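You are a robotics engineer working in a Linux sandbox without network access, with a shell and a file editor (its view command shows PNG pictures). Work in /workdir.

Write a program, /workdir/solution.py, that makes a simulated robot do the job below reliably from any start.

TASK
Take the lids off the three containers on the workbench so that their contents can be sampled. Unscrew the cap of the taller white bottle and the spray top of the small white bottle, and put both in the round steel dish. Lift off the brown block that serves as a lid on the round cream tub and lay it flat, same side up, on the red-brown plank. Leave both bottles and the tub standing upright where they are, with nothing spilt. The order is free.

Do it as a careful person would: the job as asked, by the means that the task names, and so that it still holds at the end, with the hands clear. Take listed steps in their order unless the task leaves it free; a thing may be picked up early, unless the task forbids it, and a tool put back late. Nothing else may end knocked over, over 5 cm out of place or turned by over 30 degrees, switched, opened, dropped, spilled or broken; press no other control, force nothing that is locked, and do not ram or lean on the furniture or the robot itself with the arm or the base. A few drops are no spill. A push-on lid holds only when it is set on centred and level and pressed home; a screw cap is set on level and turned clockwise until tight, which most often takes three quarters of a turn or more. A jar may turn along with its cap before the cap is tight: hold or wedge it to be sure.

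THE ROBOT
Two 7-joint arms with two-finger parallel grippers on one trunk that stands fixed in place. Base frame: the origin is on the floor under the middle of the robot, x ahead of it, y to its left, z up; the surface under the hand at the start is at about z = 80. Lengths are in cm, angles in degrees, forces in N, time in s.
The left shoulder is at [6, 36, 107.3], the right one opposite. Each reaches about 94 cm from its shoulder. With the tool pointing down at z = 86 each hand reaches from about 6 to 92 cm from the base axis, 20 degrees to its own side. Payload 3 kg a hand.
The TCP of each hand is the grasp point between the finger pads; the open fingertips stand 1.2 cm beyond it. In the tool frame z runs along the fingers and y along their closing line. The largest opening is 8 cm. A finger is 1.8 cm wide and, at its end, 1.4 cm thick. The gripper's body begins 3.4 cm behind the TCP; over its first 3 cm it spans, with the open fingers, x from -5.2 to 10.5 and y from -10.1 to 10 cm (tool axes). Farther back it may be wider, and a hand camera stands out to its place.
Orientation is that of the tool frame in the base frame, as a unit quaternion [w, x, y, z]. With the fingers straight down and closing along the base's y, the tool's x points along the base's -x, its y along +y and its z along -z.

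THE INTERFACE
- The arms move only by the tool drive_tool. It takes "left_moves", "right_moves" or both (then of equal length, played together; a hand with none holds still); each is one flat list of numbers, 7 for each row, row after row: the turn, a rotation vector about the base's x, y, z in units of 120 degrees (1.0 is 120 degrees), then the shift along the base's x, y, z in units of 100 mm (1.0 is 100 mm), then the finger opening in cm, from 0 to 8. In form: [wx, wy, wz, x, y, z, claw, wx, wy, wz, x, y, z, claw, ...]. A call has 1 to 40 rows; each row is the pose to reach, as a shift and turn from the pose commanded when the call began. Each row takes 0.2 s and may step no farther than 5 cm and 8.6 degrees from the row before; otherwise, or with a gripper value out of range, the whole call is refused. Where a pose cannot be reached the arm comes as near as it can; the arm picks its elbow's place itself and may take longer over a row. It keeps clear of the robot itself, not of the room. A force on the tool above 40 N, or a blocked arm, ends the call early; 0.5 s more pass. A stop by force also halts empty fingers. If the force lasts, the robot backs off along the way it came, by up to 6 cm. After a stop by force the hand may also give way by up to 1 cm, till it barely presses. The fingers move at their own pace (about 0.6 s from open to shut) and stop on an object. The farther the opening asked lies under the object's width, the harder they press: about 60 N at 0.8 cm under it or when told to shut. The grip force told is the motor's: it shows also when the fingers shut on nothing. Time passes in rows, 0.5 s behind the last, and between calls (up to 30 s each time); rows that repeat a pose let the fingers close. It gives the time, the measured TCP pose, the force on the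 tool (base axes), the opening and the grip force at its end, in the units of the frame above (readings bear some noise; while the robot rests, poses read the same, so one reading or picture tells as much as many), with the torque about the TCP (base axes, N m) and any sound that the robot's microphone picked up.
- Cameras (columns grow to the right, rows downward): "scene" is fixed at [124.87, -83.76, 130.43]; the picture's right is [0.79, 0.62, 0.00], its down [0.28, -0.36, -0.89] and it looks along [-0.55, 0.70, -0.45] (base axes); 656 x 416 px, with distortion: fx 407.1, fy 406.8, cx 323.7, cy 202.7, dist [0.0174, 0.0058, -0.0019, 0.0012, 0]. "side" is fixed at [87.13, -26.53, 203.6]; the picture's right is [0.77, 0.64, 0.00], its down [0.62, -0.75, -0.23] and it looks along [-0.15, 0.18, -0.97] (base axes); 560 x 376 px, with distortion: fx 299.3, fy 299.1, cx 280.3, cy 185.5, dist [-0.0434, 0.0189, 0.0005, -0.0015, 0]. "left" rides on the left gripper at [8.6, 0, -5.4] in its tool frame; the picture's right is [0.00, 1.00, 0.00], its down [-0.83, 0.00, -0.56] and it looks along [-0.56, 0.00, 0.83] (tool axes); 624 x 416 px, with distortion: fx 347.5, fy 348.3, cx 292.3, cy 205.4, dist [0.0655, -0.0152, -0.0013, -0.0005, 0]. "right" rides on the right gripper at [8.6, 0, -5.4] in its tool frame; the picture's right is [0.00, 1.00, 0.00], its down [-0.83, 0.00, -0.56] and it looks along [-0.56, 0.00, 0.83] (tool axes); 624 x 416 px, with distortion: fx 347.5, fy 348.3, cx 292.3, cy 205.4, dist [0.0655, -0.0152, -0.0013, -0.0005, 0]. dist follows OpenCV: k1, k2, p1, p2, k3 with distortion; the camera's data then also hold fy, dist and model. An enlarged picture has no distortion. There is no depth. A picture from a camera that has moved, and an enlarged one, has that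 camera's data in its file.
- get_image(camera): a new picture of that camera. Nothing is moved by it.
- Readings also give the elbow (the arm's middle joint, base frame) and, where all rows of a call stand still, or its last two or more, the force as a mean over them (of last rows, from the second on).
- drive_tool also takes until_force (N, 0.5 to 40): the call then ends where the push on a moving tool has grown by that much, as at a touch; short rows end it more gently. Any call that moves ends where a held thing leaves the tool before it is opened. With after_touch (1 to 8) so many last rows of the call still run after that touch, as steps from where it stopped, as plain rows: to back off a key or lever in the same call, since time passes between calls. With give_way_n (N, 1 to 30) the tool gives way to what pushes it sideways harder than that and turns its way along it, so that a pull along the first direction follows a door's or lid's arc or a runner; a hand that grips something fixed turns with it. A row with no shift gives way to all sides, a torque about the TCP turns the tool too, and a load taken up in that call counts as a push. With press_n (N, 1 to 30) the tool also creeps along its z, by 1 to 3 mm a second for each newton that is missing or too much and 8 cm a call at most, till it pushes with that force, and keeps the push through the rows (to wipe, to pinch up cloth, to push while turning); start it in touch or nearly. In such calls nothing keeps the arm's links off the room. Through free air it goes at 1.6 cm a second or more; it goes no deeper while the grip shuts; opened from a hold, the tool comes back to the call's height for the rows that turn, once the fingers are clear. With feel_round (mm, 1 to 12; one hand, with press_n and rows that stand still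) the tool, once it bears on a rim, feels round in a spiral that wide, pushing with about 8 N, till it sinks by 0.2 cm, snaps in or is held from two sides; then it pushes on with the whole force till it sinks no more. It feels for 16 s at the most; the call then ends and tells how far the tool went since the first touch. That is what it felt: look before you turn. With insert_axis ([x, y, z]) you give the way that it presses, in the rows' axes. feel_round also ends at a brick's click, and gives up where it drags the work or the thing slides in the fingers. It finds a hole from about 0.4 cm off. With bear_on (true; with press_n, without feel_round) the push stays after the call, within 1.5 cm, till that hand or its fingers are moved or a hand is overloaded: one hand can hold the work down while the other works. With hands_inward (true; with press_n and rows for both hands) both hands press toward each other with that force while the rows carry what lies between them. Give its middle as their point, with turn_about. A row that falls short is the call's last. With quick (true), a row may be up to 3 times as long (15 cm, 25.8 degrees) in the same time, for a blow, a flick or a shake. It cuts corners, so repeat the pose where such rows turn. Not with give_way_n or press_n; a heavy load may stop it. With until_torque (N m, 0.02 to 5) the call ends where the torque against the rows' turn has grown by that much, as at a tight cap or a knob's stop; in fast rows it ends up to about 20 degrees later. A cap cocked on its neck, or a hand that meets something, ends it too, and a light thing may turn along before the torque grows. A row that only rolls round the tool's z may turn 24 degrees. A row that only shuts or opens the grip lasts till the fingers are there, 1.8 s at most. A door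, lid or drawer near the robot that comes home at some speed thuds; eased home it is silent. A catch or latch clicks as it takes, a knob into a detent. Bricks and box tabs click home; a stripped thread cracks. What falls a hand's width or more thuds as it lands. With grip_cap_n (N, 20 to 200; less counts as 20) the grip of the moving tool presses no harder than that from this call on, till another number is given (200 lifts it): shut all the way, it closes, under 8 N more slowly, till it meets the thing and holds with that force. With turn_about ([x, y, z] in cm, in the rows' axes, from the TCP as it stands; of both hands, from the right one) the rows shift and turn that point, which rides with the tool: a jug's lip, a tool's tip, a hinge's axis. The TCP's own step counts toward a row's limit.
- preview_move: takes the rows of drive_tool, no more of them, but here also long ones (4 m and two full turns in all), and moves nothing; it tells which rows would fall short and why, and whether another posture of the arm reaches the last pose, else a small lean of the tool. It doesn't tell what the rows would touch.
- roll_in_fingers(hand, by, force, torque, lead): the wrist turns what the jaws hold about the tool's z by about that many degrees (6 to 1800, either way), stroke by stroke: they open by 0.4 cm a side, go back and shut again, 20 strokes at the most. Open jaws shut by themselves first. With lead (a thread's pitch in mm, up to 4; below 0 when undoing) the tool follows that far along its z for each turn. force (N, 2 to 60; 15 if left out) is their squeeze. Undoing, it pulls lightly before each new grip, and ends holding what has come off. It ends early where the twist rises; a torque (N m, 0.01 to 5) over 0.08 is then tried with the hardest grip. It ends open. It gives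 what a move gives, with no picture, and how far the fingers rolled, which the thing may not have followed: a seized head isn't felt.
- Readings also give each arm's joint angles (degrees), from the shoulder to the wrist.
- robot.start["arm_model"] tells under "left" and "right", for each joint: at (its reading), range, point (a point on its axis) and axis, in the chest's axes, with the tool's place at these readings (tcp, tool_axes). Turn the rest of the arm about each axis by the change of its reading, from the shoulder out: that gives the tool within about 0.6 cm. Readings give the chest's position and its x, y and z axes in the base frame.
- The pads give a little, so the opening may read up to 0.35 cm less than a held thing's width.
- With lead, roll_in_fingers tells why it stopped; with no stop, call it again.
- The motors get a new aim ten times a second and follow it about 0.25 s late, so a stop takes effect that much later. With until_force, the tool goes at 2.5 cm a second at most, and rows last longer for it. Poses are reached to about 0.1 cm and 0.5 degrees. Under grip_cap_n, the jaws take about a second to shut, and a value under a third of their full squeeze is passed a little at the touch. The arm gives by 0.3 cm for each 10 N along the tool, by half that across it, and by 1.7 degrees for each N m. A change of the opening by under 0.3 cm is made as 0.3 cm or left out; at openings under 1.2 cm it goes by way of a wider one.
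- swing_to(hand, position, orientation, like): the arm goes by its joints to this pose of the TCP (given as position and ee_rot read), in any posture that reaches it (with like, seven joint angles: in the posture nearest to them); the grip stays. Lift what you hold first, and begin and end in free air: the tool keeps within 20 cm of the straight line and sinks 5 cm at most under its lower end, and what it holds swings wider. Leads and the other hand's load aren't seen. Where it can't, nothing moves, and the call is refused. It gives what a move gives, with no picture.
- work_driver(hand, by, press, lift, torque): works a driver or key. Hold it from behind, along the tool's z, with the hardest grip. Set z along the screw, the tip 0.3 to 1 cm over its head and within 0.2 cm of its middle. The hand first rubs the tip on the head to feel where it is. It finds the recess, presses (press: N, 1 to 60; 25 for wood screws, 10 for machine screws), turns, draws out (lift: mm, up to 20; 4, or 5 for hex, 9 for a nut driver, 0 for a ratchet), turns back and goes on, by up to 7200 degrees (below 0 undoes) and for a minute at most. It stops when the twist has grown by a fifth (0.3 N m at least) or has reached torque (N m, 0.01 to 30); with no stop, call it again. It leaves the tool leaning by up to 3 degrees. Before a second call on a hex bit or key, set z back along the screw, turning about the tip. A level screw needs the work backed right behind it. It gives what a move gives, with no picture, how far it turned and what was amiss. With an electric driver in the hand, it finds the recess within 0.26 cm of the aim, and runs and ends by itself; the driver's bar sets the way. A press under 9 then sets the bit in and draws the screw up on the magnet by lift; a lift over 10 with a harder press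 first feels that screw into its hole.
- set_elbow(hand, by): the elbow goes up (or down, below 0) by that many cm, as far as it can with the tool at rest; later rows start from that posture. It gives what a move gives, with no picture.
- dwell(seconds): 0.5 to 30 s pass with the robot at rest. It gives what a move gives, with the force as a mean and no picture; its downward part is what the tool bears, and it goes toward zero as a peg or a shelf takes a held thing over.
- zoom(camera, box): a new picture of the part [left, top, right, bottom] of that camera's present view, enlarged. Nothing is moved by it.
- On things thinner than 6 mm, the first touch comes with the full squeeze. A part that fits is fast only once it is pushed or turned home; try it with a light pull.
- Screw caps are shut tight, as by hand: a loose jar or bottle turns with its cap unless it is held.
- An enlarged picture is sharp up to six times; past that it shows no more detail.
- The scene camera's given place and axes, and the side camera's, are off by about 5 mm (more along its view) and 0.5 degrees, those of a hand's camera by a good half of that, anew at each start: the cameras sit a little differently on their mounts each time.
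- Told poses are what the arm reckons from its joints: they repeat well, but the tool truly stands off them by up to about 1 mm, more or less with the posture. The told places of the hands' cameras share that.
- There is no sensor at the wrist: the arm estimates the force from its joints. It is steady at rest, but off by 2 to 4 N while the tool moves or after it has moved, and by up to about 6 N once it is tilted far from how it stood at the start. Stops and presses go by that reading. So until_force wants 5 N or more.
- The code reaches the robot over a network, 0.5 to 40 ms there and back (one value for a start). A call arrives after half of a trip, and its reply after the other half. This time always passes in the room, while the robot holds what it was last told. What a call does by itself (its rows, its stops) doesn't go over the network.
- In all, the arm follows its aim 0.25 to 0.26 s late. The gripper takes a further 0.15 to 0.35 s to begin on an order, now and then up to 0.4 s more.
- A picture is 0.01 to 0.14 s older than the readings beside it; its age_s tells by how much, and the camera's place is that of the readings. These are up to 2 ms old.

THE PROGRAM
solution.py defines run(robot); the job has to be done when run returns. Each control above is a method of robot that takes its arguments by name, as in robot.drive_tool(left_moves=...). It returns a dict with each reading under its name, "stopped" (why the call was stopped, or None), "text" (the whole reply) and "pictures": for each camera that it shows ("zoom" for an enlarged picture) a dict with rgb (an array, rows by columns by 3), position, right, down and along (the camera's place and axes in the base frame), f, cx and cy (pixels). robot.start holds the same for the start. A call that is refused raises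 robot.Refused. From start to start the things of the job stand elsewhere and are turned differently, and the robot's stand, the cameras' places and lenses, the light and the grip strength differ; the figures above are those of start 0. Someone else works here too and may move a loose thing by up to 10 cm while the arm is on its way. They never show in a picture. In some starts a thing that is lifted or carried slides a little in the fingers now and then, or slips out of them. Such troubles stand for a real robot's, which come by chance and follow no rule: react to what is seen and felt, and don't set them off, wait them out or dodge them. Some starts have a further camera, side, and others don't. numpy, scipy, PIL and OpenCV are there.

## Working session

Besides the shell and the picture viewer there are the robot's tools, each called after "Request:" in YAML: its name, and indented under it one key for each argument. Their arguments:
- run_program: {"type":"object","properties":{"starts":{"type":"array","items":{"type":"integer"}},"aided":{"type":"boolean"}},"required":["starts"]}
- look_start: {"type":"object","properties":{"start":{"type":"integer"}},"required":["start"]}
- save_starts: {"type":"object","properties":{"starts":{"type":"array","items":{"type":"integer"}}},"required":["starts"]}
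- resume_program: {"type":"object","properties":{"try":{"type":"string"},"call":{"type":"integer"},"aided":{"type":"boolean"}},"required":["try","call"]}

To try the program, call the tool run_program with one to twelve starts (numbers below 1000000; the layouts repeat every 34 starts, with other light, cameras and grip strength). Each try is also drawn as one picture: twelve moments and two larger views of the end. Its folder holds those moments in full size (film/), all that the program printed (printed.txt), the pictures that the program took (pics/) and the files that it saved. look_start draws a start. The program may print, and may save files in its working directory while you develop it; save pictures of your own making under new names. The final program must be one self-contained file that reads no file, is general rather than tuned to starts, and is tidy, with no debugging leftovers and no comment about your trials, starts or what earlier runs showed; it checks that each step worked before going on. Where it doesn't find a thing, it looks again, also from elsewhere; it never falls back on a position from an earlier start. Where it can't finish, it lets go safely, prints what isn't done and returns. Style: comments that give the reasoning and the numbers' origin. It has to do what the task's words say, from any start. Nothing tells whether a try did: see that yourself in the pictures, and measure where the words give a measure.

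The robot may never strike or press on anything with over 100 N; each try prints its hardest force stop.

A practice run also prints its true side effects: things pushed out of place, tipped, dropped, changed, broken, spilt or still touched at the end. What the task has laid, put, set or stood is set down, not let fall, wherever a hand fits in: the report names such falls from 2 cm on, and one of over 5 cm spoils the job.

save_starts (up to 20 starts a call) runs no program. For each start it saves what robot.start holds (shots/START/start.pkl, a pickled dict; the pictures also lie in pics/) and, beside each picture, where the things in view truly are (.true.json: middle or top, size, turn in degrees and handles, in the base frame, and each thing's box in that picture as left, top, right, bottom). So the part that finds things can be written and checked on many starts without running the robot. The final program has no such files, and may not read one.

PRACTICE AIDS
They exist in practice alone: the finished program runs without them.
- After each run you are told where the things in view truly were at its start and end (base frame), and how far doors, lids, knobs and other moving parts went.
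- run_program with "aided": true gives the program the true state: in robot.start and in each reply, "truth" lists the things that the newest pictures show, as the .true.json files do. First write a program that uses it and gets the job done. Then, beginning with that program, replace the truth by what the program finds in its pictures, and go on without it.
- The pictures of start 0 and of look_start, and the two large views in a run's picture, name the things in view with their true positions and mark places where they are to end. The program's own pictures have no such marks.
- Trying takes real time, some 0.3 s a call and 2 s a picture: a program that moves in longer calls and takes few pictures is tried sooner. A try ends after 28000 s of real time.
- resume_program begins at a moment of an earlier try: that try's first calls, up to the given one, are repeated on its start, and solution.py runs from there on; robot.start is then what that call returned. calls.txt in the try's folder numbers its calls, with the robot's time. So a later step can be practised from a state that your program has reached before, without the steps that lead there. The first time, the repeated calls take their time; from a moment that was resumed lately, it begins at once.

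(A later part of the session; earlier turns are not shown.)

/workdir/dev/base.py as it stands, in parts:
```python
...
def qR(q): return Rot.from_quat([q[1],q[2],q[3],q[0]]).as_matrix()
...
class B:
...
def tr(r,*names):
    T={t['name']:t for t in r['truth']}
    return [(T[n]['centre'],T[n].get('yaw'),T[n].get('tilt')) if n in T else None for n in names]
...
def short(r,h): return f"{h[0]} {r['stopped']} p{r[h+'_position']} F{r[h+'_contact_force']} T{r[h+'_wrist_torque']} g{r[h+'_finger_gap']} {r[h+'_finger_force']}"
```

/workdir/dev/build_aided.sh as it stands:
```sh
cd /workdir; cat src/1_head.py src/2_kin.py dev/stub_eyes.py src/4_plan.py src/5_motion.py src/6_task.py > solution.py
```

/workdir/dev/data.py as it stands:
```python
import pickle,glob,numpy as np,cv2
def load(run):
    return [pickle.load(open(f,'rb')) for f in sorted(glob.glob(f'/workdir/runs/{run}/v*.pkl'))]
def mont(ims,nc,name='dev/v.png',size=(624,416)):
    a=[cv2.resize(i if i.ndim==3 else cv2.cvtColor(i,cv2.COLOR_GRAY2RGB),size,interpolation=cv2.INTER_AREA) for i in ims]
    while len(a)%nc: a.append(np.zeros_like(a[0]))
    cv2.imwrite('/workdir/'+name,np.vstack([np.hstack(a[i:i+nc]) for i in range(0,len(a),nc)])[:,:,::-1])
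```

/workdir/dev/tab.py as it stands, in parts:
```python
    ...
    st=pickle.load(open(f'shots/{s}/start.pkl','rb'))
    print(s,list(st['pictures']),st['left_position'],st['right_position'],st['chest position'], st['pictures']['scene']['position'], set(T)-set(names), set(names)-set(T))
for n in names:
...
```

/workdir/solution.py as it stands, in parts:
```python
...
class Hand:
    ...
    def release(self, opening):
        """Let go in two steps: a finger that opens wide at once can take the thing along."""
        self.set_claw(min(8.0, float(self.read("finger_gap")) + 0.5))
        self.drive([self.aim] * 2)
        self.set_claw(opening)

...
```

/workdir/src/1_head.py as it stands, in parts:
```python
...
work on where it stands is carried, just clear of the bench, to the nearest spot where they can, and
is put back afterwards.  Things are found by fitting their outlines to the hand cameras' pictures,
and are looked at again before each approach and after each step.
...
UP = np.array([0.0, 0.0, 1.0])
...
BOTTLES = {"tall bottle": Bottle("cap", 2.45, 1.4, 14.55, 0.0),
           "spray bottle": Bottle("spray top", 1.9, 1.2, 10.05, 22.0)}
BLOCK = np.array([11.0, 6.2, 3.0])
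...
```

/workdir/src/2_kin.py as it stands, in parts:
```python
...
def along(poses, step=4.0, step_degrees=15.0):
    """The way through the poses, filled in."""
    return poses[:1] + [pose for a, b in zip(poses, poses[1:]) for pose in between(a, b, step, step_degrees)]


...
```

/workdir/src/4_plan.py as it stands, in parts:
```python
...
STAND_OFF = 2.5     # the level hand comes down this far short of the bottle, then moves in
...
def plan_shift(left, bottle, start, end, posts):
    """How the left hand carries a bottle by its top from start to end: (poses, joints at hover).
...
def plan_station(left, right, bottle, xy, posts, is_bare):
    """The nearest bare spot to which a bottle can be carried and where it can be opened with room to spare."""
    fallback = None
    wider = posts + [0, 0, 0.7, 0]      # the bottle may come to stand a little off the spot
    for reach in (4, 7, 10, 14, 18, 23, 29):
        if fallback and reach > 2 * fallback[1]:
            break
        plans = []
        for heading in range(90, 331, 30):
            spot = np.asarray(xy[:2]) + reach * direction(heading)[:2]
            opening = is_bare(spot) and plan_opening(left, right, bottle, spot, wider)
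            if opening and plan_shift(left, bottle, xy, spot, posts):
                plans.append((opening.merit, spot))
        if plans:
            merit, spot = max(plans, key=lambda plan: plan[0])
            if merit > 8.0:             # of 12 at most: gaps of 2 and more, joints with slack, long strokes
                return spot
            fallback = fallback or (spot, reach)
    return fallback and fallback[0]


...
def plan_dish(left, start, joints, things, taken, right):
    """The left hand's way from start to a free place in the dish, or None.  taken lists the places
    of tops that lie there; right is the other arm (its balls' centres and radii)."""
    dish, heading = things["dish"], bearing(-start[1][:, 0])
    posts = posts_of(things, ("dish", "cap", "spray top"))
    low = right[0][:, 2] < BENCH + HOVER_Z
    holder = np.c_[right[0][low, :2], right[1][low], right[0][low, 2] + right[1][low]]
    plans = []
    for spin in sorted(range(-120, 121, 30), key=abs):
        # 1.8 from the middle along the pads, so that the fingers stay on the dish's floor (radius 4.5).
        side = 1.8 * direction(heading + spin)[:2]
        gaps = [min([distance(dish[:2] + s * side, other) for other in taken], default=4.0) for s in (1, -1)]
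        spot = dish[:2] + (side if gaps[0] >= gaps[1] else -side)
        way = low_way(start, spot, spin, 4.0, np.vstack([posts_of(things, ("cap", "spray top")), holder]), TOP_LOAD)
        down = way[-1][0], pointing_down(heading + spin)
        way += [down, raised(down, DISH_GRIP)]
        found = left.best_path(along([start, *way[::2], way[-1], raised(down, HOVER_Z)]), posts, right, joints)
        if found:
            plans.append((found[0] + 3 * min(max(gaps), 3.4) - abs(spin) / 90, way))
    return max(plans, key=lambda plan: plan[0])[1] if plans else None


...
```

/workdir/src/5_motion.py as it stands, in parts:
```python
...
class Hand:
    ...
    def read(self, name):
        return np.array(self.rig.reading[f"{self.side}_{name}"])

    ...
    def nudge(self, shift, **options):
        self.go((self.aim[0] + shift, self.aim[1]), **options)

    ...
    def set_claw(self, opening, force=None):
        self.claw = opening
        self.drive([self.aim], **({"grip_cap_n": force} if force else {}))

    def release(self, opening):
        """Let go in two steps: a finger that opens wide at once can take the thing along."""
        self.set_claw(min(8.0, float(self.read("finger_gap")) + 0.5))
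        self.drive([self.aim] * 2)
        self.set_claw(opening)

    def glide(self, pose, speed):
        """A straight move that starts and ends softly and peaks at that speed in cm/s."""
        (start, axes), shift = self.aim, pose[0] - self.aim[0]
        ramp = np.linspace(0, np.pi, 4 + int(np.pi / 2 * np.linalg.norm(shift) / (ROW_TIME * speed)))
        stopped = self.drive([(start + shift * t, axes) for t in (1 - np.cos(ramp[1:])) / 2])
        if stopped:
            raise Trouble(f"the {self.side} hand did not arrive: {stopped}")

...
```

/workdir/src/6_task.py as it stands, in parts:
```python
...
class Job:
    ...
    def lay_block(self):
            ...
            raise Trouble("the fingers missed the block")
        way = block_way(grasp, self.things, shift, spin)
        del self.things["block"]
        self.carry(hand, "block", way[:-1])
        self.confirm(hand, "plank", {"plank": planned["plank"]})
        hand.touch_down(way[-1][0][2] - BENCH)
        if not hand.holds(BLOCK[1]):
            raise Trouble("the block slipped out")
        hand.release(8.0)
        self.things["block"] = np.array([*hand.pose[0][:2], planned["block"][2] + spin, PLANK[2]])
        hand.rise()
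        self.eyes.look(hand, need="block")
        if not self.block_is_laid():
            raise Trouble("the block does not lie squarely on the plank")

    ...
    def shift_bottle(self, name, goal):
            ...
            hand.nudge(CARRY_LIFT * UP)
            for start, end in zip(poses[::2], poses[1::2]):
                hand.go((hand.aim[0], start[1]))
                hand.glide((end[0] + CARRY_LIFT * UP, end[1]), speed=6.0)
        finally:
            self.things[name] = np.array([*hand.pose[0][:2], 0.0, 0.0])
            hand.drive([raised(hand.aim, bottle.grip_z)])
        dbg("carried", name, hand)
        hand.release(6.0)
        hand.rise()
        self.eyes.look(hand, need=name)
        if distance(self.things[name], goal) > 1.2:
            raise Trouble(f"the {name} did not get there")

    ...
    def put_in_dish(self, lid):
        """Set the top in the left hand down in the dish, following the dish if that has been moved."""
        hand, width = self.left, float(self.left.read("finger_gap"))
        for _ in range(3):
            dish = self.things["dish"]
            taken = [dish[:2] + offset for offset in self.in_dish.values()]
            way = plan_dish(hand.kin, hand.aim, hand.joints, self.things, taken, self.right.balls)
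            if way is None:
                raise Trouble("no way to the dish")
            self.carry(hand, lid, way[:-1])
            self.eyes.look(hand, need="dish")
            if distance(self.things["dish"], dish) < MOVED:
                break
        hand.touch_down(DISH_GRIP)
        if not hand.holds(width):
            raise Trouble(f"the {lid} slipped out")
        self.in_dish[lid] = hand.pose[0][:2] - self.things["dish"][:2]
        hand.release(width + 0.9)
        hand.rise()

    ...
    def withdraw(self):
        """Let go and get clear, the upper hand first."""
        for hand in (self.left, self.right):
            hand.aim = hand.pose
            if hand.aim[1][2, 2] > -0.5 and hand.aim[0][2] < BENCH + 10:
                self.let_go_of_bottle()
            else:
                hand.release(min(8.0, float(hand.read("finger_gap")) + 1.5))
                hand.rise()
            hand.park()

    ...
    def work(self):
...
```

View /workdir/runs/016_start2/film.png

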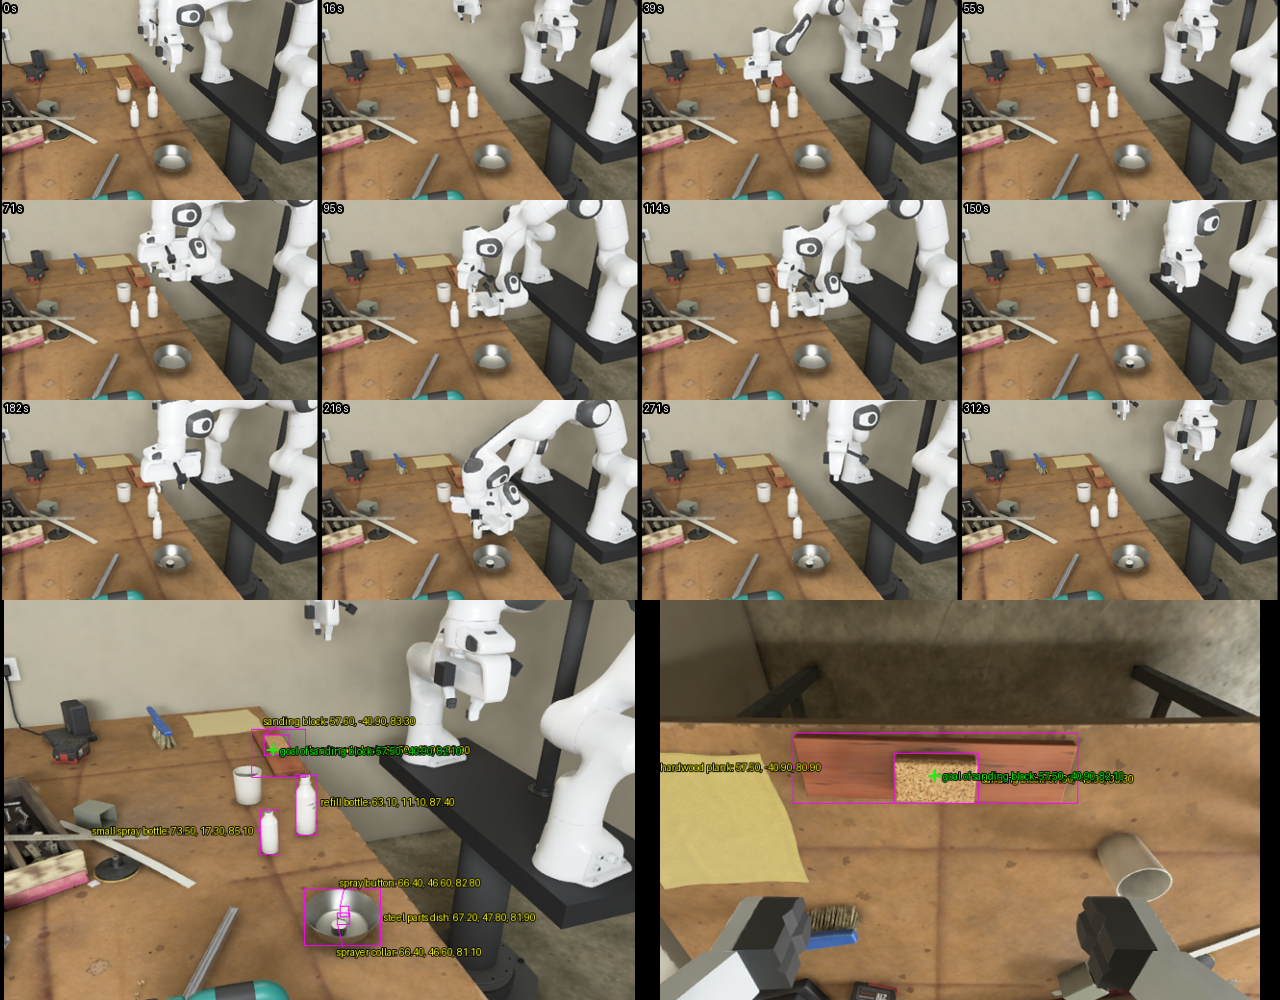

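```bash
cd /workdir && python - <<'E'
import sys; sys.path.insert(0,'dev')
from data import *
D=load('016_start2')[1:]
for i,d in enumerate(D):
    A=d['all']
    if d['tag']=='dish': print(i+1,d['t'],d['left_position'],[(k,A[k]['centre']) for k in('dish','cap','spray top')])
ims=[]
for i,d in enumerate(D):
    if d['tag'] not in('dish','carried'): continue
    im=d['pictures'][d['side']]['rgb'].copy(); cv2.putText(im,f"{i+1} {d['side']} {d['tag']}",(5,24),0,0.9,(0,255,0),2); ims.append(im)
mont(ims[:9],3,size=(468,312))
E
```

```text
13 56.7 [51.67, 48.03, 110.05] [('dish', [66.7, 48.0, 81.9]), ('cap', [63.1, 11.1, 94.3]), ('spray top', [73.6, 17.3, 89.8])]
20 127.2 [67.9, 49.28, 86.97] [('dish', [66.7, 48.0, 81.9]), ('cap', [67.9, 49.2, 86.8]), ('spray top', [73.6, 17.3, 89.8])]
21 151.1 [51.69, 48.0, 110.0] [('dish', [66.8, 48.0, 81.9]), ('cap', [68.0, 49.2, 81.2]), ('spray top', [73.6, 17.3, 89.8])]
32 243.9 [66.03, 46.34, 86.94] [('dish', [66.8, 48.0, 81.9]), ('cap', [68.0, 49.2, 81.2]), ('spray top', [66.0, 46.3, 86.7])]
38 296.8 [54.22, 55.24, 110.0] [('dish', [67.2, 47.8, 81.9]), ('cap', [68.2, 49.1, 81.2]), ('spray top', [66.4, 46.6, 81.1])]
```

View /workdir/dev/v.png

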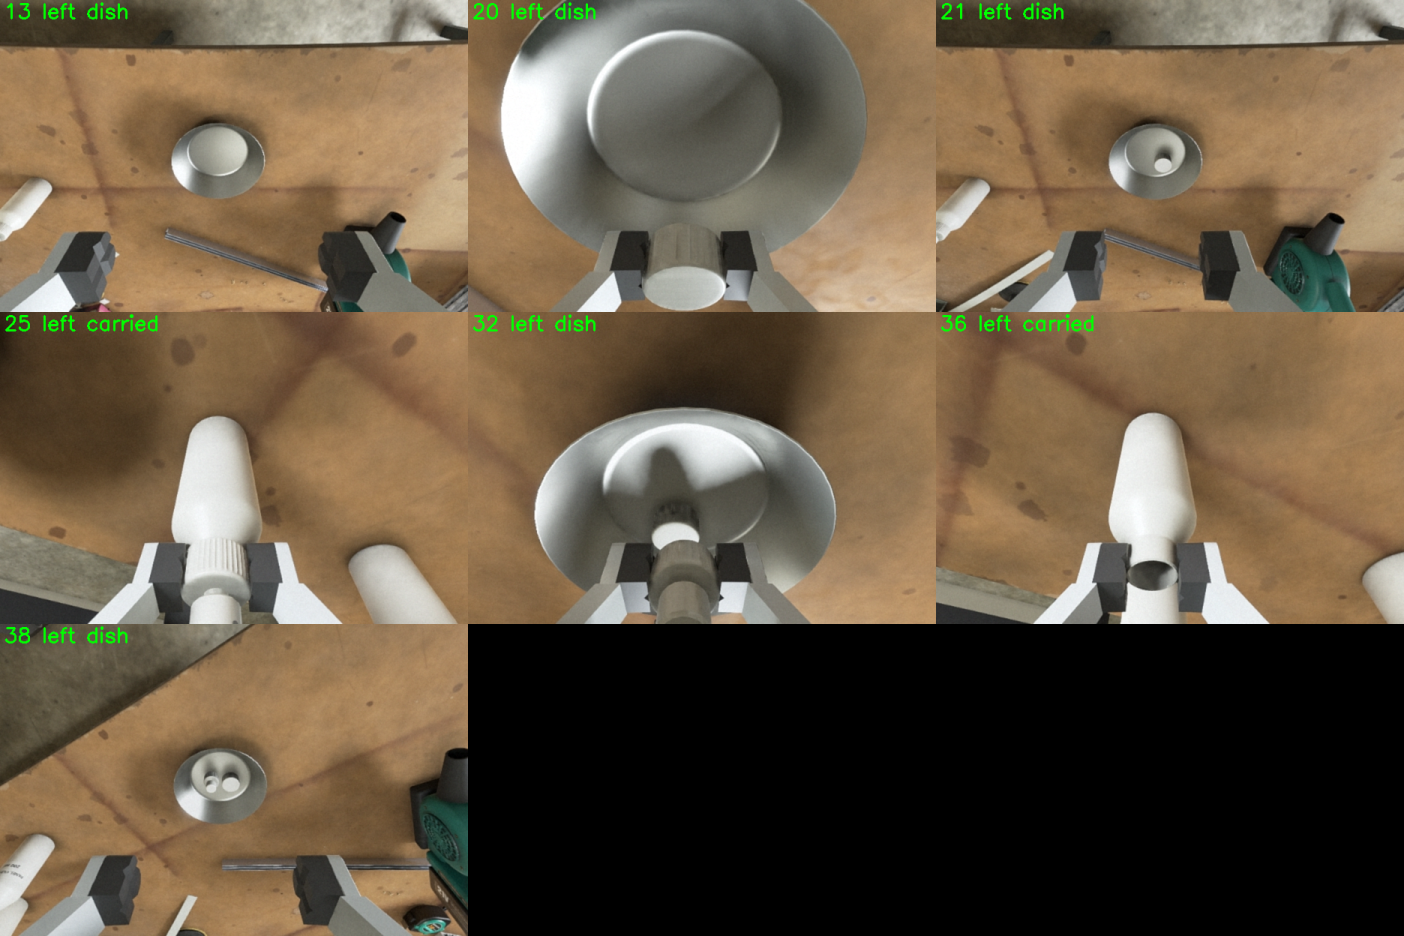

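```bash
cd /workdir && sed -i 's/# 1.8 from the middle along the pads, so that the fingers stay on the dish.s floor (radius 4.5)./# 1.6 from the middle along the pads, so that the fingers stay on the floor (radius 3.9)./; s/side = 1.8 \* direction/side = 1.6 * direction/; s/3 \* min(max(gaps), 3.4)/4 * min(max(gaps), 3.1)/' src/4_plan.py && sed -i 's/hand.release(width + 0.9)/hand.release(width + 0.8)/' src/6_task.py && sh dev/build_aided.sh
```

```text
(no output)
```

Request:
run_program:
  starts: [13,3,6,7,8,9,11,12,16,19]
  aided: true

```text
start 13: the program ran to its end; ended at 388 s after 321 calls; force stops 0; side effects: none; picture: runs/017_start13/film.png
truly, at the start (base frame, cm): refill bottle middle [76.8, 13.2, 87.4], turned -84.0 degrees; steel parts dish middle [59.8, 32.0, 81.9], turned -1.0 degrees; small spray bottle middle [69.1, 7.5, 85.1], turned 12.0 degrees; sanding block middle [73.0, -10.0, 90.0], turned 90.0 degrees; hardwood plank middle [89.2, -24.0, 80.9], turned 3.0 degrees; spray button middle [69.1, 7.5, 91.5], slid to -0.0 (shut 0.0, open 0.4); bottle cap middle [76.8, 13.2, 94.3], turned -84.0 degrees; sprayer collar middle [69.1, 7.5, 89.8], turned 12.0 degrees; screw tub middle [73.0, -10.0, 84.3], turned 90.0 degrees
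truly, at the end (base frame, cm): refill bottle middle [76.8, 13.3, 87.4], turned -83.0 degrees; steel parts dish middle [59.9, 32.0, 81.9], turned -1.0 degrees; small spray bottle middle [65.6, 5.6, 85.1], turned 163.0 degrees; sanding block middle [89.3, -24.0, 83.3], turned 3.0 degrees; hardwood plank middle [89.2, -24.0, 80.9], turned 3.0 degrees; spray button middle [59.4, 31.2, 82.8], slid to -0.0 (shut 0.0, open 0.4); bottle cap middle [59.9, 33.7, 81.2], turned -142.0 degrees; sprayer collar middle [59.4, 31.2, 81.1], turned 108.0 degrees
truly, parts that move: spray button slides from 0 (shut) to 4 (open) mm: -0 at the start, -0 to -0 on the way, -0 at the end
   carried tall bottle 0 [-0.1 -0.  -7.2]
   carried tall bottle 0 [-0.   0.1 -7.1]
   carried spray bottle 0 [-0.  0. -5.]
no free way to carry the spray bottle; looking again
no free way to carry the spray bottle; looking again
no free way to carry the spray bottle; looking again
no free way to carry the spray bottle; looking again
no free way to carry the spray bottle; looking again
not done: the spray bottle is not back in its place

start 3: the program ran to its end; ended at 270 s after 201 calls; force stops 0; side effects: none; picture: runs/017_start3/film.png
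truly, at the start (base frame, cm): refill bottle middle [55.1, 7.4, 87.4], turned -105.0 degrees; steel parts dish middle [58.1, 66.7, 81.9], turned -143.0 degrees; small spray bottle middle [68.6, 24.7, 85.1], turned 91.0 degrees; sanding block middle [68.0, 0.0, 90.0], turned 90.0 degrees; hardwood plank middle [67.6, -32.0, 80.9], turned 174.0 degrees; bottle cap middle [55.1, 7.4, 94.3], turned -105.0 degrees; spray button middle [68.6, 24.7, 91.5], slid to -0.0 (shut 0.0, open 0.4); sprayer collar middle [68.6, 24.7, 89.8], turned 91.0 degrees; screw tub middle [68.0, 0.0, 84.3], turned 90.0 degrees
truly, at the end (base frame, cm): refill bottle middle [55.1, 7.4, 87.4], turned -105.0 degrees; steel parts dish middle [58.2, 66.6, 81.9], turned -143.0 degrees; small spray bottle middle [68.5, 24.9, 85.1], turned 90.0 degrees; sanding block middle [67.6, -31.9, 83.3], turned 174.0 degrees; hardwood plank middle [67.6, -32.0, 80.9], turned 174.0 degrees
truly, parts that move: spray button slides from 0 (shut) to 4 (open) mm: -0 at the start, -0 to -0 on the way, -0 at the end; blower trigger slides from 0 (shut) to 7 (open) mm: -0 at the start, -0 to -0 on the way, -0 at the end

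start 6: the program ran to its end; ended at 313 s after 239 calls; force stops 0; side effects: none; picture: runs/017_start6/film.png
truly, at the start (base frame, cm): refill bottle middle [64.6, 19.6, 87.4], turned -130.0 degrees; steel parts dish middle [62.9, 57.3, 81.9], turned 174.0 degrees; small spray bottle middle [59.2, 8.1, 85.1], turned -56.0 degrees; sanding block middle [73.0, -5.0, 90.0], turned 90.0 degrees; hardwood plank middle [79.8, -32.4, 80.9], turned 172.0 degrees; bottle cap middle [64.6, 19.6, 94.3], turned -130.0 degrees; spray button middle [59.2, 8.1, 91.5], slid to -0.0 (shut 0.0, open 0.4); sprayer collar middle [59.2, 8.1, 89.8], turned -56.0 degrees; screw tub middle [73.0, -5.0, 84.3], turned 90.0 degrees
truly, at the end (base frame, cm): refill bottle middle [64.6, 19.6, 87.4], turned -132.0 degrees; steel parts dish middle [63.0, 57.3, 81.9], turned 174.0 degrees; small spray bottle middle [59.2, 8.1, 85.1], turned -56.0 degrees; sanding block middle [79.8, -32.5, 83.3], turned 172.0 degrees; hardwood plank middle [79.8, -32.4, 80.9], turned 172.0 degrees; spray button middle [62.5, 56.2, 82.8], slid to -0.0 (shut 0.0, open 0.4)
truly, parts that move: spray button slides from 0 (shut) to 4 (open) mm: -0 at the start, -0 to -0 on the way, -0 at the end
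   carried tall bottle 0 [-0.   0.1 -7.2]
   carried tall bottle 0 [ 0.  -0.  -7.2]

start 7: the program ran to its end; ended at 301 s after 241 calls; force stops 1, the hardest at 40 N; side effects: none; picture: runs/017_start7/film.png
truly, at the start (base frame, cm): refill bottle middle [75.5, 29.1, 87.4], turned 39.0 degrees; steel parts dish middle [74.0, 53.4, 81.9], turned 173.0 degrees; small spray bottle middle [58.9, 36.2, 85.1], turned 75.0 degrees; sanding block middle [78.0, -5.0, 90.0], turned 90.0 degrees; hardwood plank middle [63.6, -22.0, 80.9], turned 82.0 degrees; spray button middle [58.9, 36.2, 91.5], slid to -0.0 (shut 0.0, open 0.4); sprayer collar middle [58.9, 36.2, 89.8], turned 75.0 degrees; screw tub middle [78.0, -5.0, 84.3], turned 90.0 degrees; bottle cap middle [75.5, 29.1, 94.3], turned 39.0 degrees
truly, at the end (base frame, cm): refill bottle middle [75.5, 29.1, 87.4], turned 44.0 degrees; steel parts dish middle [74.0, 53.5, 81.9], turned 172.0 degrees; small spray bottle middle [58.8, 36.4, 85.1], turned 75.0 degrees; sanding block middle [63.6, -22.0, 83.3], turned 82.0 degrees; hardwood plank middle [63.6, -22.0, 80.9], turned 82.0 degrees
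truly, parts that move: spray button slides from 0 (shut) to 4 (open) mm: -0 at the start, -0 to -0 on the way, -0 at the end
   carried tall bottle 0 [ 0.  -0.  -7.2]
   carried tall bottle 0 [ 0.  -0.  -7.2]

start 8: the program ran to its end; ended at 305 s after 244 calls; force stops 0; side effects: none; picture: runs/017_start8/film.png
truly, at the start (base frame, cm): refill bottle middle [65.7, 11.7, 87.4], turned -113.0 degrees; steel parts dish middle [63.0, 41.5, 81.9], turned 86.0 degrees; small spray bottle middle [65.5, 25.0, 85.1], turned 166.0 degrees; sanding block middle [73.0, 0.0, 90.0], turned 90.0 degrees; hardwood plank middle [72.3, -31.6, 80.9], turned 158.0 degrees; spray button middle [65.5, 25.0, 91.5], slid to -0.0 (shut 0.0, open 0.4); bottle cap middle [65.7, 11.7, 94.3], turned -113.0 degrees; sprayer collar middle [65.5, 25.0, 89.8], turned 166.0 degrees; screw tub middle [73.0, 0.0, 84.3], turned 90.0 degrees
truly, at the end (base frame, cm): refill bottle middle [65.2, 13.3, 87.4], turned -113.0 degrees; steel parts dish middle [63.0, 41.5, 81.9], turned 86.0 degrees; small spray bottle middle [65.5, 25.0, 85.1], turned 164.0 degrees; sanding block middle [72.1, -31.6, 83.3], turned 158.0 degrees; hardwood plank middle [72.3, -31.6, 80.9], turned 158.0 degrees; spray button middle [62.1, 44.1, 82.8], slid to -0.0 (shut 0.0, open 0.4); sprayer collar middle [62.1, 44.1, 81.1], turned -171.0 degrees; bottle cap middle [64.4, 40.8, 81.2], turned 158.0 degrees
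truly, parts that move: spray button slides from 0 (shut) to 4 (open) mm: -0 at the start, -0 to -0 on the way, -0 at the end
    stroke stopped in row 3 (left hand): the torque grew by the amount asked; the commanded pose is now the measured one [65.68 11.75 94.92] [-1.7 -0.2 -1.6] -0.14 2.65 63.8 [('tall ', 87.4, -112.0), ('cap', 94.7, 156.0)]
    stroke stopped in row 3 (left hand): the torque grew by the amount asked; the commanded pose is now the measured one [65.72 11.76 94.98] [-2.1  0.6 -0.5] -0.24 2.65 64.3 [('tall ', 87.4, -111.0), ('cap', 94.7, 158.0)]
JUMP call 115 t 146.1 tall bottle  1.3 [65.6, 12.1, 87.4] [65.2, 13.3, 87.4] -110.0 -113.0 0 dist [(48, 48), (1, 1)] None
   carried spray bottle 0 [ 0.   0.1 -4.9]
   carried spray bottle 0 [ 0.   0.  -5.3]

start 9: the program ran to its end; ended at 269 s after 199 calls; force stops 0; side effects: none; picture: runs/017_start9/film.png
truly, at the start (base frame, cm): refill bottle middle [70.8, 18.5, 87.4], turned 68.0 degrees; steel parts dish middle [68.7, 64.6, 81.9], turned 123.0 degrees; small spray bottle middle [51.6, 28.0, 85.1], turned 32.0 degrees; sanding block middle [68.0, 0.0, 90.0], turned 90.0 degrees; hardwood plank middle [65.7, -29.6, 80.9], turned 161.0 degrees; spray button middle [51.6, 28.0, 91.5], slid to -0.0 (shut 0.0, open 0.4); sprayer collar middle [51.6, 28.0, 89.8], turned 32.0 degrees; bottle cap middle [70.8, 18.5, 94.3], turned 68.0 degrees; screw tub middle [68.0, 0.0, 84.3], turned 90.0 degrees
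truly, at the end (base frame, cm): refill bottle middle [70.8, 18.5, 87.4], turned 68.0 degrees; steel parts dish middle [68.7, 64.7, 81.9], turned 123.0 degrees; small spray bottle middle [51.6, 28.1, 85.1], turned 32.0 degrees; sanding block middle [65.8, -29.6, 83.3], turned 161.0 degrees; hardwood plank middle [65.7, -29.6, 80.9], turned 161.0 degrees
truly, parts that move: spray button slides from 0 (shut) to 4 (open) mm: -0 at the start, -0 to -0 on the way, -0 at the end; battery release button slides from 0 (shut) to 4 (open) mm: -0 at the start, -0 to -0 on the way, -0 at the end; blower trigger slides from 0 (shut) to 7 (open) mm: -0 at the start, -0 to -0 on the way, -0 at the end; charge gauge key slides from 0 (shut) to 2 (open) mm: -0 at the start, -0 to -0 on the way, -0 at the end

start 11: the program ran to its end; ended at 315 s after 240 calls; force stops 0; side effects: none; picture: runs/017_start11/film.png
truly, at the start (base frame, cm): refill bottle middle [70.6, 33.9, 87.4], turned 164.0 degrees; steel parts dish middle [68.4, 54.0, 81.9], turned -140.0 degrees; small spray bottle middle [69.0, 12.0, 85.1], turned -77.0 degrees; sanding block middle [73.0, -5.0, 90.0], turned 90.0 degrees; hardwood plank middle [66.9, -34.5, 80.9], turned 99.0 degrees; bottle cap middle [70.6, 33.9, 94.3], turned 164.0 degrees; screw tub middle [73.0, -5.0, 84.3], turned 90.0 degrees; spray button middle [69.0, 12.0, 91.5], slid to -0.0 (shut 0.0, open 0.4); sprayer collar middle [69.0, 12.0, 89.8], turned -77.0 degrees
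truly, at the end (base frame, cm): refill bottle middle [70.6, 33.9, 87.4], turned 165.0 degrees; steel parts dish middle [68.4, 54.1, 81.9], turned -140.0 degrees; small spray bottle middle [69.0, 11.9, 85.1], turned -77.0 degrees; sanding block middle [66.9, -34.5, 83.3], turned 99.0 degrees; hardwood plank middle [66.9, -34.5, 80.9], turned 99.0 degrees
truly, parts that move: spray button slides from 0 (shut) to 4 (open) mm: -0 at the start, -0 to -0 on the way, -0 at the end
   carried tall bottle 0 [-0.   0.1 -7.1]
   carried tall bottle 0 [-0.   0.1 -7.2]

start 12: the program ran to its end; ended at 318 s after 233 calls; force stops 0; side effects: none; picture: runs/017_start12/film.png
truly, at the start (base frame, cm): refill bottle middle [55.3, 9.6, 87.4], turned -83.0 degrees; steel parts dish middle [62.4, 27.2, 81.9], turned -64.0 degrees; small spray bottle middle [70.7, 13.1, 85.1], turned -144.0 degrees; sanding block middle [73.0, -10.0, 90.0], turned 90.0 degrees; hardwood plank middle [83.9, -30.3, 80.9], turned -8.0 degrees; bottle cap middle [55.3, 9.6, 94.3], turned -83.0 degrees; spray button middle [70.7, 13.1, 91.5], slid to -0.0 (shut 0.0, open 0.4); sprayer collar middle [70.7, 13.1, 89.8], turned -144.0 degrees; screw tub middle [73.0, -10.0, 84.3], turned 90.0 degrees
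truly, at the end (base frame, cm): refill bottle middle [55.3, 9.6, 87.4], turned -83.0 degrees; steel parts dish middle [62.4, 27.1, 81.9], turned -64.0 degrees; small spray bottle middle [70.6, 13.1, 85.1], turned -133.0 degrees; sanding block middle [83.9, -30.2, 83.3], turned 172.0 degrees; hardwood plank middle [83.9, -30.3, 80.9], turned -8.0 degrees; spray button middle [61.3, 27.6, 82.8], slid to -0.0 (shut 0.0, open 0.4); sprayer collar middle [61.3, 27.6, 81.1], turned 159.0 degrees; bottle cap middle [63.3, 25.9, 81.2], turned -173.0 degrees
truly, parts that move: spray button slides from 0 (shut) to 4 (open) mm: -0 at the start, -0 to -0 on the way, -0 at the end
   carried spray bottle 0 [-0. -0. -5.]
   carried spray bottle 1 [-0.1 -0.  -5.4]

start 16: the program ran to its end; ended at 315 s after 239 calls; force stops 0; side effects: none; picture: runs/017_start16/film.png
truly, at the start (base frame, cm): refill bottle middle [63.1, 7.2, 87.4], turned 54.0 degrees; steel parts dish middle [76.0, 52.2, 81.9], turned -5.0 degrees; small spray bottle middle [77.2, 15.6, 85.1], turned 8.0 degrees; sanding block middle [78.0, -5.0, 90.0], turned 90.0 degrees; hardwood plank middle [71.1, -34.5, 80.9], turned -153.0 degrees; bottle cap middle [63.1, 7.2, 94.3], turned 54.0 degrees; spray button middle [77.2, 15.6, 91.5], slid to -0.0 (shut 0.0, open 0.4); sprayer collar middle [77.2, 15.6, 89.8], turned 8.0 degrees; screw tub middle [78.0, -5.0, 84.3], turned 90.0 degrees
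truly, at the end (base frame, cm): refill bottle middle [63.2, 7.2, 87.4], turned 55.0 degrees; steel parts dish middle [76.0, 52.2, 81.9], turned -5.0 degrees; small spray bottle middle [77.2, 15.5, 85.1], turned 4.0 degrees; sanding block middle [71.3, -34.5, 83.3], turned 27.0 degrees; hardwood plank middle [71.1, -34.5, 80.9], turned -153.0 degrees
truly, parts that move: spray button slides from 0 (shut) to 4 (open) mm: -0 at the start, -0 to -0 on the way, -0 at the end; blower trigger slides from 0 (shut) to 7 (open) mm: -0 at the start, -0 to -0 on the way, -0 at the end
   carried spray bottle 1 [ 0. -0. -5.]
   carried spray bottle 0 [-0.  -0.1 -5.3]

start 19: the program ran to its end; ended at 307 s after 239 calls; force stops 1, the hardest at 40 N; side effects: none; picture: runs/017_start19/film.png
truly, at the start (base frame, cm): refill bottle middle [65.9, 17.6, 87.4], turned -9.0 degrees; steel parts dish middle [59.4, 60.7, 81.9], turned 111.0 degrees; small spray bottle middle [68.8, 29.6, 85.1], turned -76.0 degrees; sanding block middle [73.0, 0.0, 90.0], turned 90.0 degrees; hardwood plank middle [79.3, -21.9, 80.9], turned -4.0 degrees; spray button middle [68.8, 29.6, 91.5], slid to -0.0 (shut 0.0, open 0.4); bottle cap middle [65.9, 17.6, 94.3], turned -9.0 degrees; sprayer collar middle [68.8, 29.6, 89.8], turned -76.0 degrees; screw tub middle [73.0, 0.0, 84.3], turned 90.0 degrees
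truly, at the end (base frame, cm): refill bottle middle [65.9, 17.5, 87.4], turned -10.0 degrees; steel parts dish middle [59.3, 60.8, 81.9], turned 111.0 degrees; small spray bottle middle [68.9, 29.6, 85.1], turned -68.0 degrees; sanding block middle [79.2, -22.0, 83.3], turned 176.0 degrees; hardwood plank middle [79.3, -21.9, 80.9], turned -4.0 degrees; spray button middle [59.1, 59.8, 82.8], slid to -0.0 (shut 0.0, open 0.4)
truly, parts that move: spray button slides from 0 (shut) to 4 (open) mm: -0 at the start, -0 to -0 on the way, -0 at the end
   carried spray bottle 0 [-0.   0.  -4.9]
   carried spray bottle 0 [-0.  -0.  -5.3]
```

```bash
cd /workdir
cat dev/base.py > solution.py && cat >> solution.py <<'E'
def run(robot):
    b=B(robot); r=robot.start; n='refill bottle'
    print(short(r,'right'),tr(r,n), qR(r['right_ee_rot'])[:,2].round(2))
    def row(c,d=(0,0,0),k=1):
        r=robot.drive_tool(right_moves=[0,0,0,*(np.array(d)/10),c]*k); print(c,r['t'],short(r,'right'),tr(r,n)); return r
    row(5.2); row(5.2,k=2); row(6.0)
    z=robot.get_image(camera='right')['pictures']['right']; cv2.imwrite('r1.png',z['rgb'][:,:,::-1])
    robot.dwell(seconds=3); row(6.6)
    row(6.6,-0.5*qR(r['right_ee_rot'])[:,2]); row(7.2); row(7.2,-1*qR(r['right_ee_rot'])[:,2]); row(8)
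E
sed -n 110,118p runs/017_start8/calls.txt
```

```text
110 140.5 s drive_tool
111 142.5 s swing_to
112 143.2 s drive_tool
113 144.1 s drive_tool
114 145.0 s drive_tool
115 146.1 s drive_tool
116 147.2 s drive_tool
117 148.7 s drive_tool
118 151.2 s swing_to
```

Request:
resume_program:
  try: "017_start8"
  call: 112
  aided: true

```text
start 8: the program ran to its end; ended at 154 s after 10 calls; force stops 0; side effects: none; picture: runs/018_start8/film.png
truly, at the start (base frame, cm): refill bottle middle [65.7, 11.7, 87.4], turned -113.0 degrees; steel parts dish middle [63.0, 41.5, 81.9], turned 86.0 degrees; small spray bottle middle [65.5, 25.0, 85.1], turned 166.0 degrees; sanding block middle [73.0, 0.0, 90.0], turned 90.0 degrees; hardwood plank middle [72.3, -31.6, 80.9], turned 158.0 degrees; spray button middle [65.5, 25.0, 91.5], slid to -0.0 (shut 0.0, open 0.4); bottle cap middle [65.7, 11.7, 94.3], turned -113.0 degrees; sprayer collar middle [65.5, 25.0, 89.8], turned 166.0 degrees; screw tub middle [73.0, 0.0, 84.3], turned 90.0 degrees
truly, at the end (base frame, cm): refill bottle middle [65.5, 12.4, 87.4], turned -110.0 degrees; steel parts dish middle [63.0, 41.5, 81.9], turned 86.0 degrees; small spray bottle middle [65.5, 25.0, 85.1], turned 166.0 degrees; sanding block middle [72.1, -31.6, 83.3], turned 158.0 degrees; hardwood plank middle [72.3, -31.6, 80.9], turned 158.0 degrees; sprayer collar middle [65.5, 25.0, 89.8], turned 166.0 degrees; screw tub middle [73.1, 0.0, 84.3], turned 90.0 degrees; spray button middle [65.5, 25.0, 91.5], slid to -0.0 (shut 0.0, open 0.4); bottle cap middle [64.4, 40.8, 81.2], turned 158.0 degrees; edge band strip middle [107.0, 16.9, 80.6], turned 128.0 degrees
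truly, parts that move: spray button slides from 0 (shut) to 4 (open) mm: -0 at the start, -0 to -0 on the way, -0 at the end
r None p[65.63, 11.94, 85.93] F[0.6, 0.5, -2.4] T[-0.44, -0.19, -0.18] g4.79 62.6 [([65.6, 11.8, 87.4], -111.0, 0)] [ 0.98  0.22 -0.  ]
5.2 144.1 r None p[65.62, 11.95, 85.93] F[-0.6, 2.4, -2.4] T[-0.46, -0.23, -0.35] g5.19 0.4 [([65.6, 12.0, 87.4], -110.0, 0)]
5.2 145.0 r None p[65.62, 11.95, 85.93] F[-0.7, 2.4, -2.3] T[-0.43, -0.21, -0.34] g5.19 0.3 [([65.6, 12.0, 87.4], -110.0, 0)]
6.0 146.1 r None p[65.63, 11.94, 85.93] F[-1.2, 1.9, -3.1] T[-0.46, -0.29, -0.33] g5.98 0.0 [([65.5, 12.4, 87.4], -110.0, 0)]
6.6 150.7 r None p[65.62, 11.95, 85.93] F[-1.1, 2.0, -3.0] T[-0.45, -0.29, -0.34] g6.6 0.0 [([65.5, 12.4, 87.4], -110.0, 0)]
6.6 151.4 r None p[65.13, 11.87, 85.94] F[0.3, -0.3, -0.8] T[-0.38, -0.11, -0.08] g6.6 0.1 [([65.5, 12.4, 87.4], -110.0, 0)]
7.2 152.5 r None p[65.13, 11.86, 85.94] F[0.2, -0.4, -0.8] T[-0.38, -0.11, -0.1] g7.19 0.1 [([65.5, 12.4, 87.4], -110.0, 0)]
7.2 153.2 r None p[64.18, 11.65, 85.92] F[-0.7, 0.7, -3.1] T[-0.3, -0.37, -0.2] g7.19 0.0 [([65.5, 12.4, 87.4], -110.0, 0)]
8 154.3 r None p[64.16, 11.53, 85.93] F[-2.2, 0.4, -2.2] T[-0.32, -0.25, -0.15] g7.99 0.1 [([65.5, 12.4, 87.4], -110.0, 0)]
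```

```bash
cd /workdir && cat dev/base.py > solution.py && cat >> solution.py <<'E'
def run(robot):
    b=B(robot); r=robot.start; n='refill bottle'
    def row(c,d=(0,0,0),k=1):
        r=robot.drive_tool(right_moves=[0,0,0,*(np.array(d)/10),c]*k); print(c,r['t'],short(r,'right'),tr(r,n)); return r
    row(5.7); z=qR(r['right_ee_rot'])[:,2]
    row(5.7,-0.8*z); row(5.7,-0.8*z); row(5.7,-0.9*z); row(8)
E
```

```text
(no output)
```

Request:
resume_program:
  try: "017_start8"
  call: 112
  aided: true

```text
start 8: the program ran to its end; ended at 147 s after 5 calls; force stops 0; side effects: none; picture: runs/019_start8/film.png
truly, at the start (base frame, cm): refill bottle middle [65.7, 11.7, 87.4], turned -113.0 degrees; steel parts dish middle [63.0, 41.5, 81.9], turned 86.0 degrees; small spray bottle middle [65.5, 25.0, 85.1], turned 166.0 degrees; sanding block middle [73.0, 0.0, 90.0], turned 90.0 degrees; hardwood plank middle [72.3, -31.6, 80.9], turned 158.0 degrees; spray button middle [65.5, 25.0, 91.5], slid to -0.0 (shut 0.0, open 0.4); bottle cap middle [65.7, 11.7, 94.3], turned -113.0 degrees; sprayer collar middle [65.5, 25.0, 89.8], turned 166.0 degrees; screw tub middle [73.0, 0.0, 84.3], turned 90.0 degrees
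truly, at the end (base frame, cm): refill bottle middle [65.4, 12.1, 87.4], turned -105.0 degrees; steel parts dish middle [63.0, 41.5, 81.9], turned 86.0 degrees; small spray bottle middle [65.5, 25.0, 85.1], turned 166.0 degrees; sanding block middle [72.1, -31.6, 83.3], turned 158.0 degrees; hardwood plank middle [72.3, -31.6, 80.9], turned 158.0 degrees; sprayer collar middle [65.5, 25.0, 89.8], turned 166.0 degrees; spray button middle [65.5, 25.0, 91.5], slid to -0.0 (shut 0.0, open 0.4); screw tub middle [73.1, 0.0, 84.3], turned 90.0 degrees; bottle cap middle [64.4, 40.8, 81.2], turned 158.0 degrees; edge band strip middle [107.0, 16.9, 80.6], turned 128.0 degrees
truly, parts that move: spray button slides from 0 (shut) to 4 (open) mm: -0 at the start, -0 to -0 on the way, -0 at the end
5.7 144.1 r None p[65.62, 11.95, 85.93] F[0.2, 1.9, -2.4] T[-0.46, -0.22, -0.3] g5.7 0.4 [([65.5, 12.3, 87.4], -110.0, 0)]
5.7 144.8 r None p[64.88, 11.8, 85.94] F[-0.2, 1.4, -2.1] T[-0.41, -0.18, -0.2] g5.7 0.0 [([65.4, 12.2, 87.4], -106.0, 0)]
5.7 145.5 r None p[64.07, 11.57, 85.91] F[-1.4, 0.8, -3.7] T[-0.23, -0.26, -0.07] g5.7 0.0 [([65.4, 12.1, 87.4], -105.0, 0)]
5.7 146.2 r None p[63.17, 11.39, 85.96] F[0.0, 0.2, -2.6] T[-0.28, -0.15, 0.0] g5.7 0.0 [([65.4, 12.1, 87.4], -105.0, 0)]
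8 147.3 r None p[63.17, 11.39, 85.97] F[0.0, 0.3, -2.6] T[-0.28, -0.16, 0.01] g7.99 0.0 [([65.4, 12.1, 87.4], -105.0, 0)]
```

```bash
cd /workdir
python - <<'E'
p='src/5_motion.py'; s=open(p).read()
a=s.index('    def release('); b=s.index('    def glide(')
s=s[:a]+'''    def release(self):
        """Open by 1 only and slide the pads off backward: a thing can cling to a pad for a few
        seconds, and a finger that opened wide would take it along."""
        self.set_claw(min(8.0, float(self.read("finger_gap")) + 1.0))
        back = UP if self.aim[1][2, 2] < -0.5 else -self.aim[1][:, 2]
        self.nudge(STAND_OFF * back, step=0.8)

'''+s[b:]
open(p,'w').write(s)
p='src/6_task.py'; s=open(p).read()
s=s.replace("hand.release(8.0)\n        self.things[\"block\"]","hand.release()\n        self.things[\"block\"]").replace("hand.release(6.0)","hand.release()").replace("hand.release(width + 0.8)","hand.release()")
s=s.replace('''        hand.release(8.0)
        hand.nudge(-STAND_OFF * hand.aim[1][:, 2], step=1.0)
''','''        hand.release()
        hand.set_claw(8.0)
''').replace('''hand.release(min(8.0, float(hand.read("finger_gap")) + 1.5))''','hand.release()')
open(p,'w').write(s)
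p='src/4_plan.py'; s=open(p).read()
s=s.replace("if opening and plan_shift(left, bottle, xy, spot, posts):","if opening and plan_shift(left, bottle, xy, spot, wider) and plan_shift(left, bottle, spot, xy, wider):")
open(p,'w').write(s)
E
cat > dev/f1.py <<'E'
import sys; sys.path.insert(0,'dev')
from data import *
ims=[]
for run,i in [('017_start3',6),('017_start7',5),('017_start9',3),('017_start12',6),('017_start16',9),('017_start19',6)]:
    d=load(run)[i]; rgb=d['pictures'][d['side']]['rgb']
    L=np.log(cv2.GaussianBlur(rgb.astype(np.float32),(0,0),0.7)+8)
    a=L[...,0]-L[...,2]; b=L[...,1]-(L[...,0]+L[...,2])/2; y=L.mean(2)
    m=a>np.percentile(a,60)*0.7; a0,b0=np.median(a[m]),np.median(b[m]); print(run,a0,b0,np.median(a[380:410,0:30]))
    hp=cv2.GaussianBlur(L[...,1],(0,0),0.5)-cv2.GaussianBlur(L[...,1],(0,0),2.0)
    e=cv2.medianBlur(np.clip(np.abs(hp)*3000,0,255).astype(np.uint8),7)
    g=lambda x:np.clip(x*255,0,255).astype(np.uint8)
    ims+=[rgb,g(0.15+0.8*(a0-a)/0.7),g(0.4+(b0-b)/0.3),e]
mont(ims,4,size=(468,312))
E
python dev/f1.py
```

```text
017_start3 0.64683294 0.051154613 0.17932725
017_start7 0.6953831 0.044284344 0.20567298
017_start9 0.63053656 0.036391973 -0.0017240047
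017_start12 0.65369534 0.030795813 0.2725711
017_start16 0.5150728 0.028570175 0.15577841
017_start19 0.63736105 0.03064251 0.13922405
```

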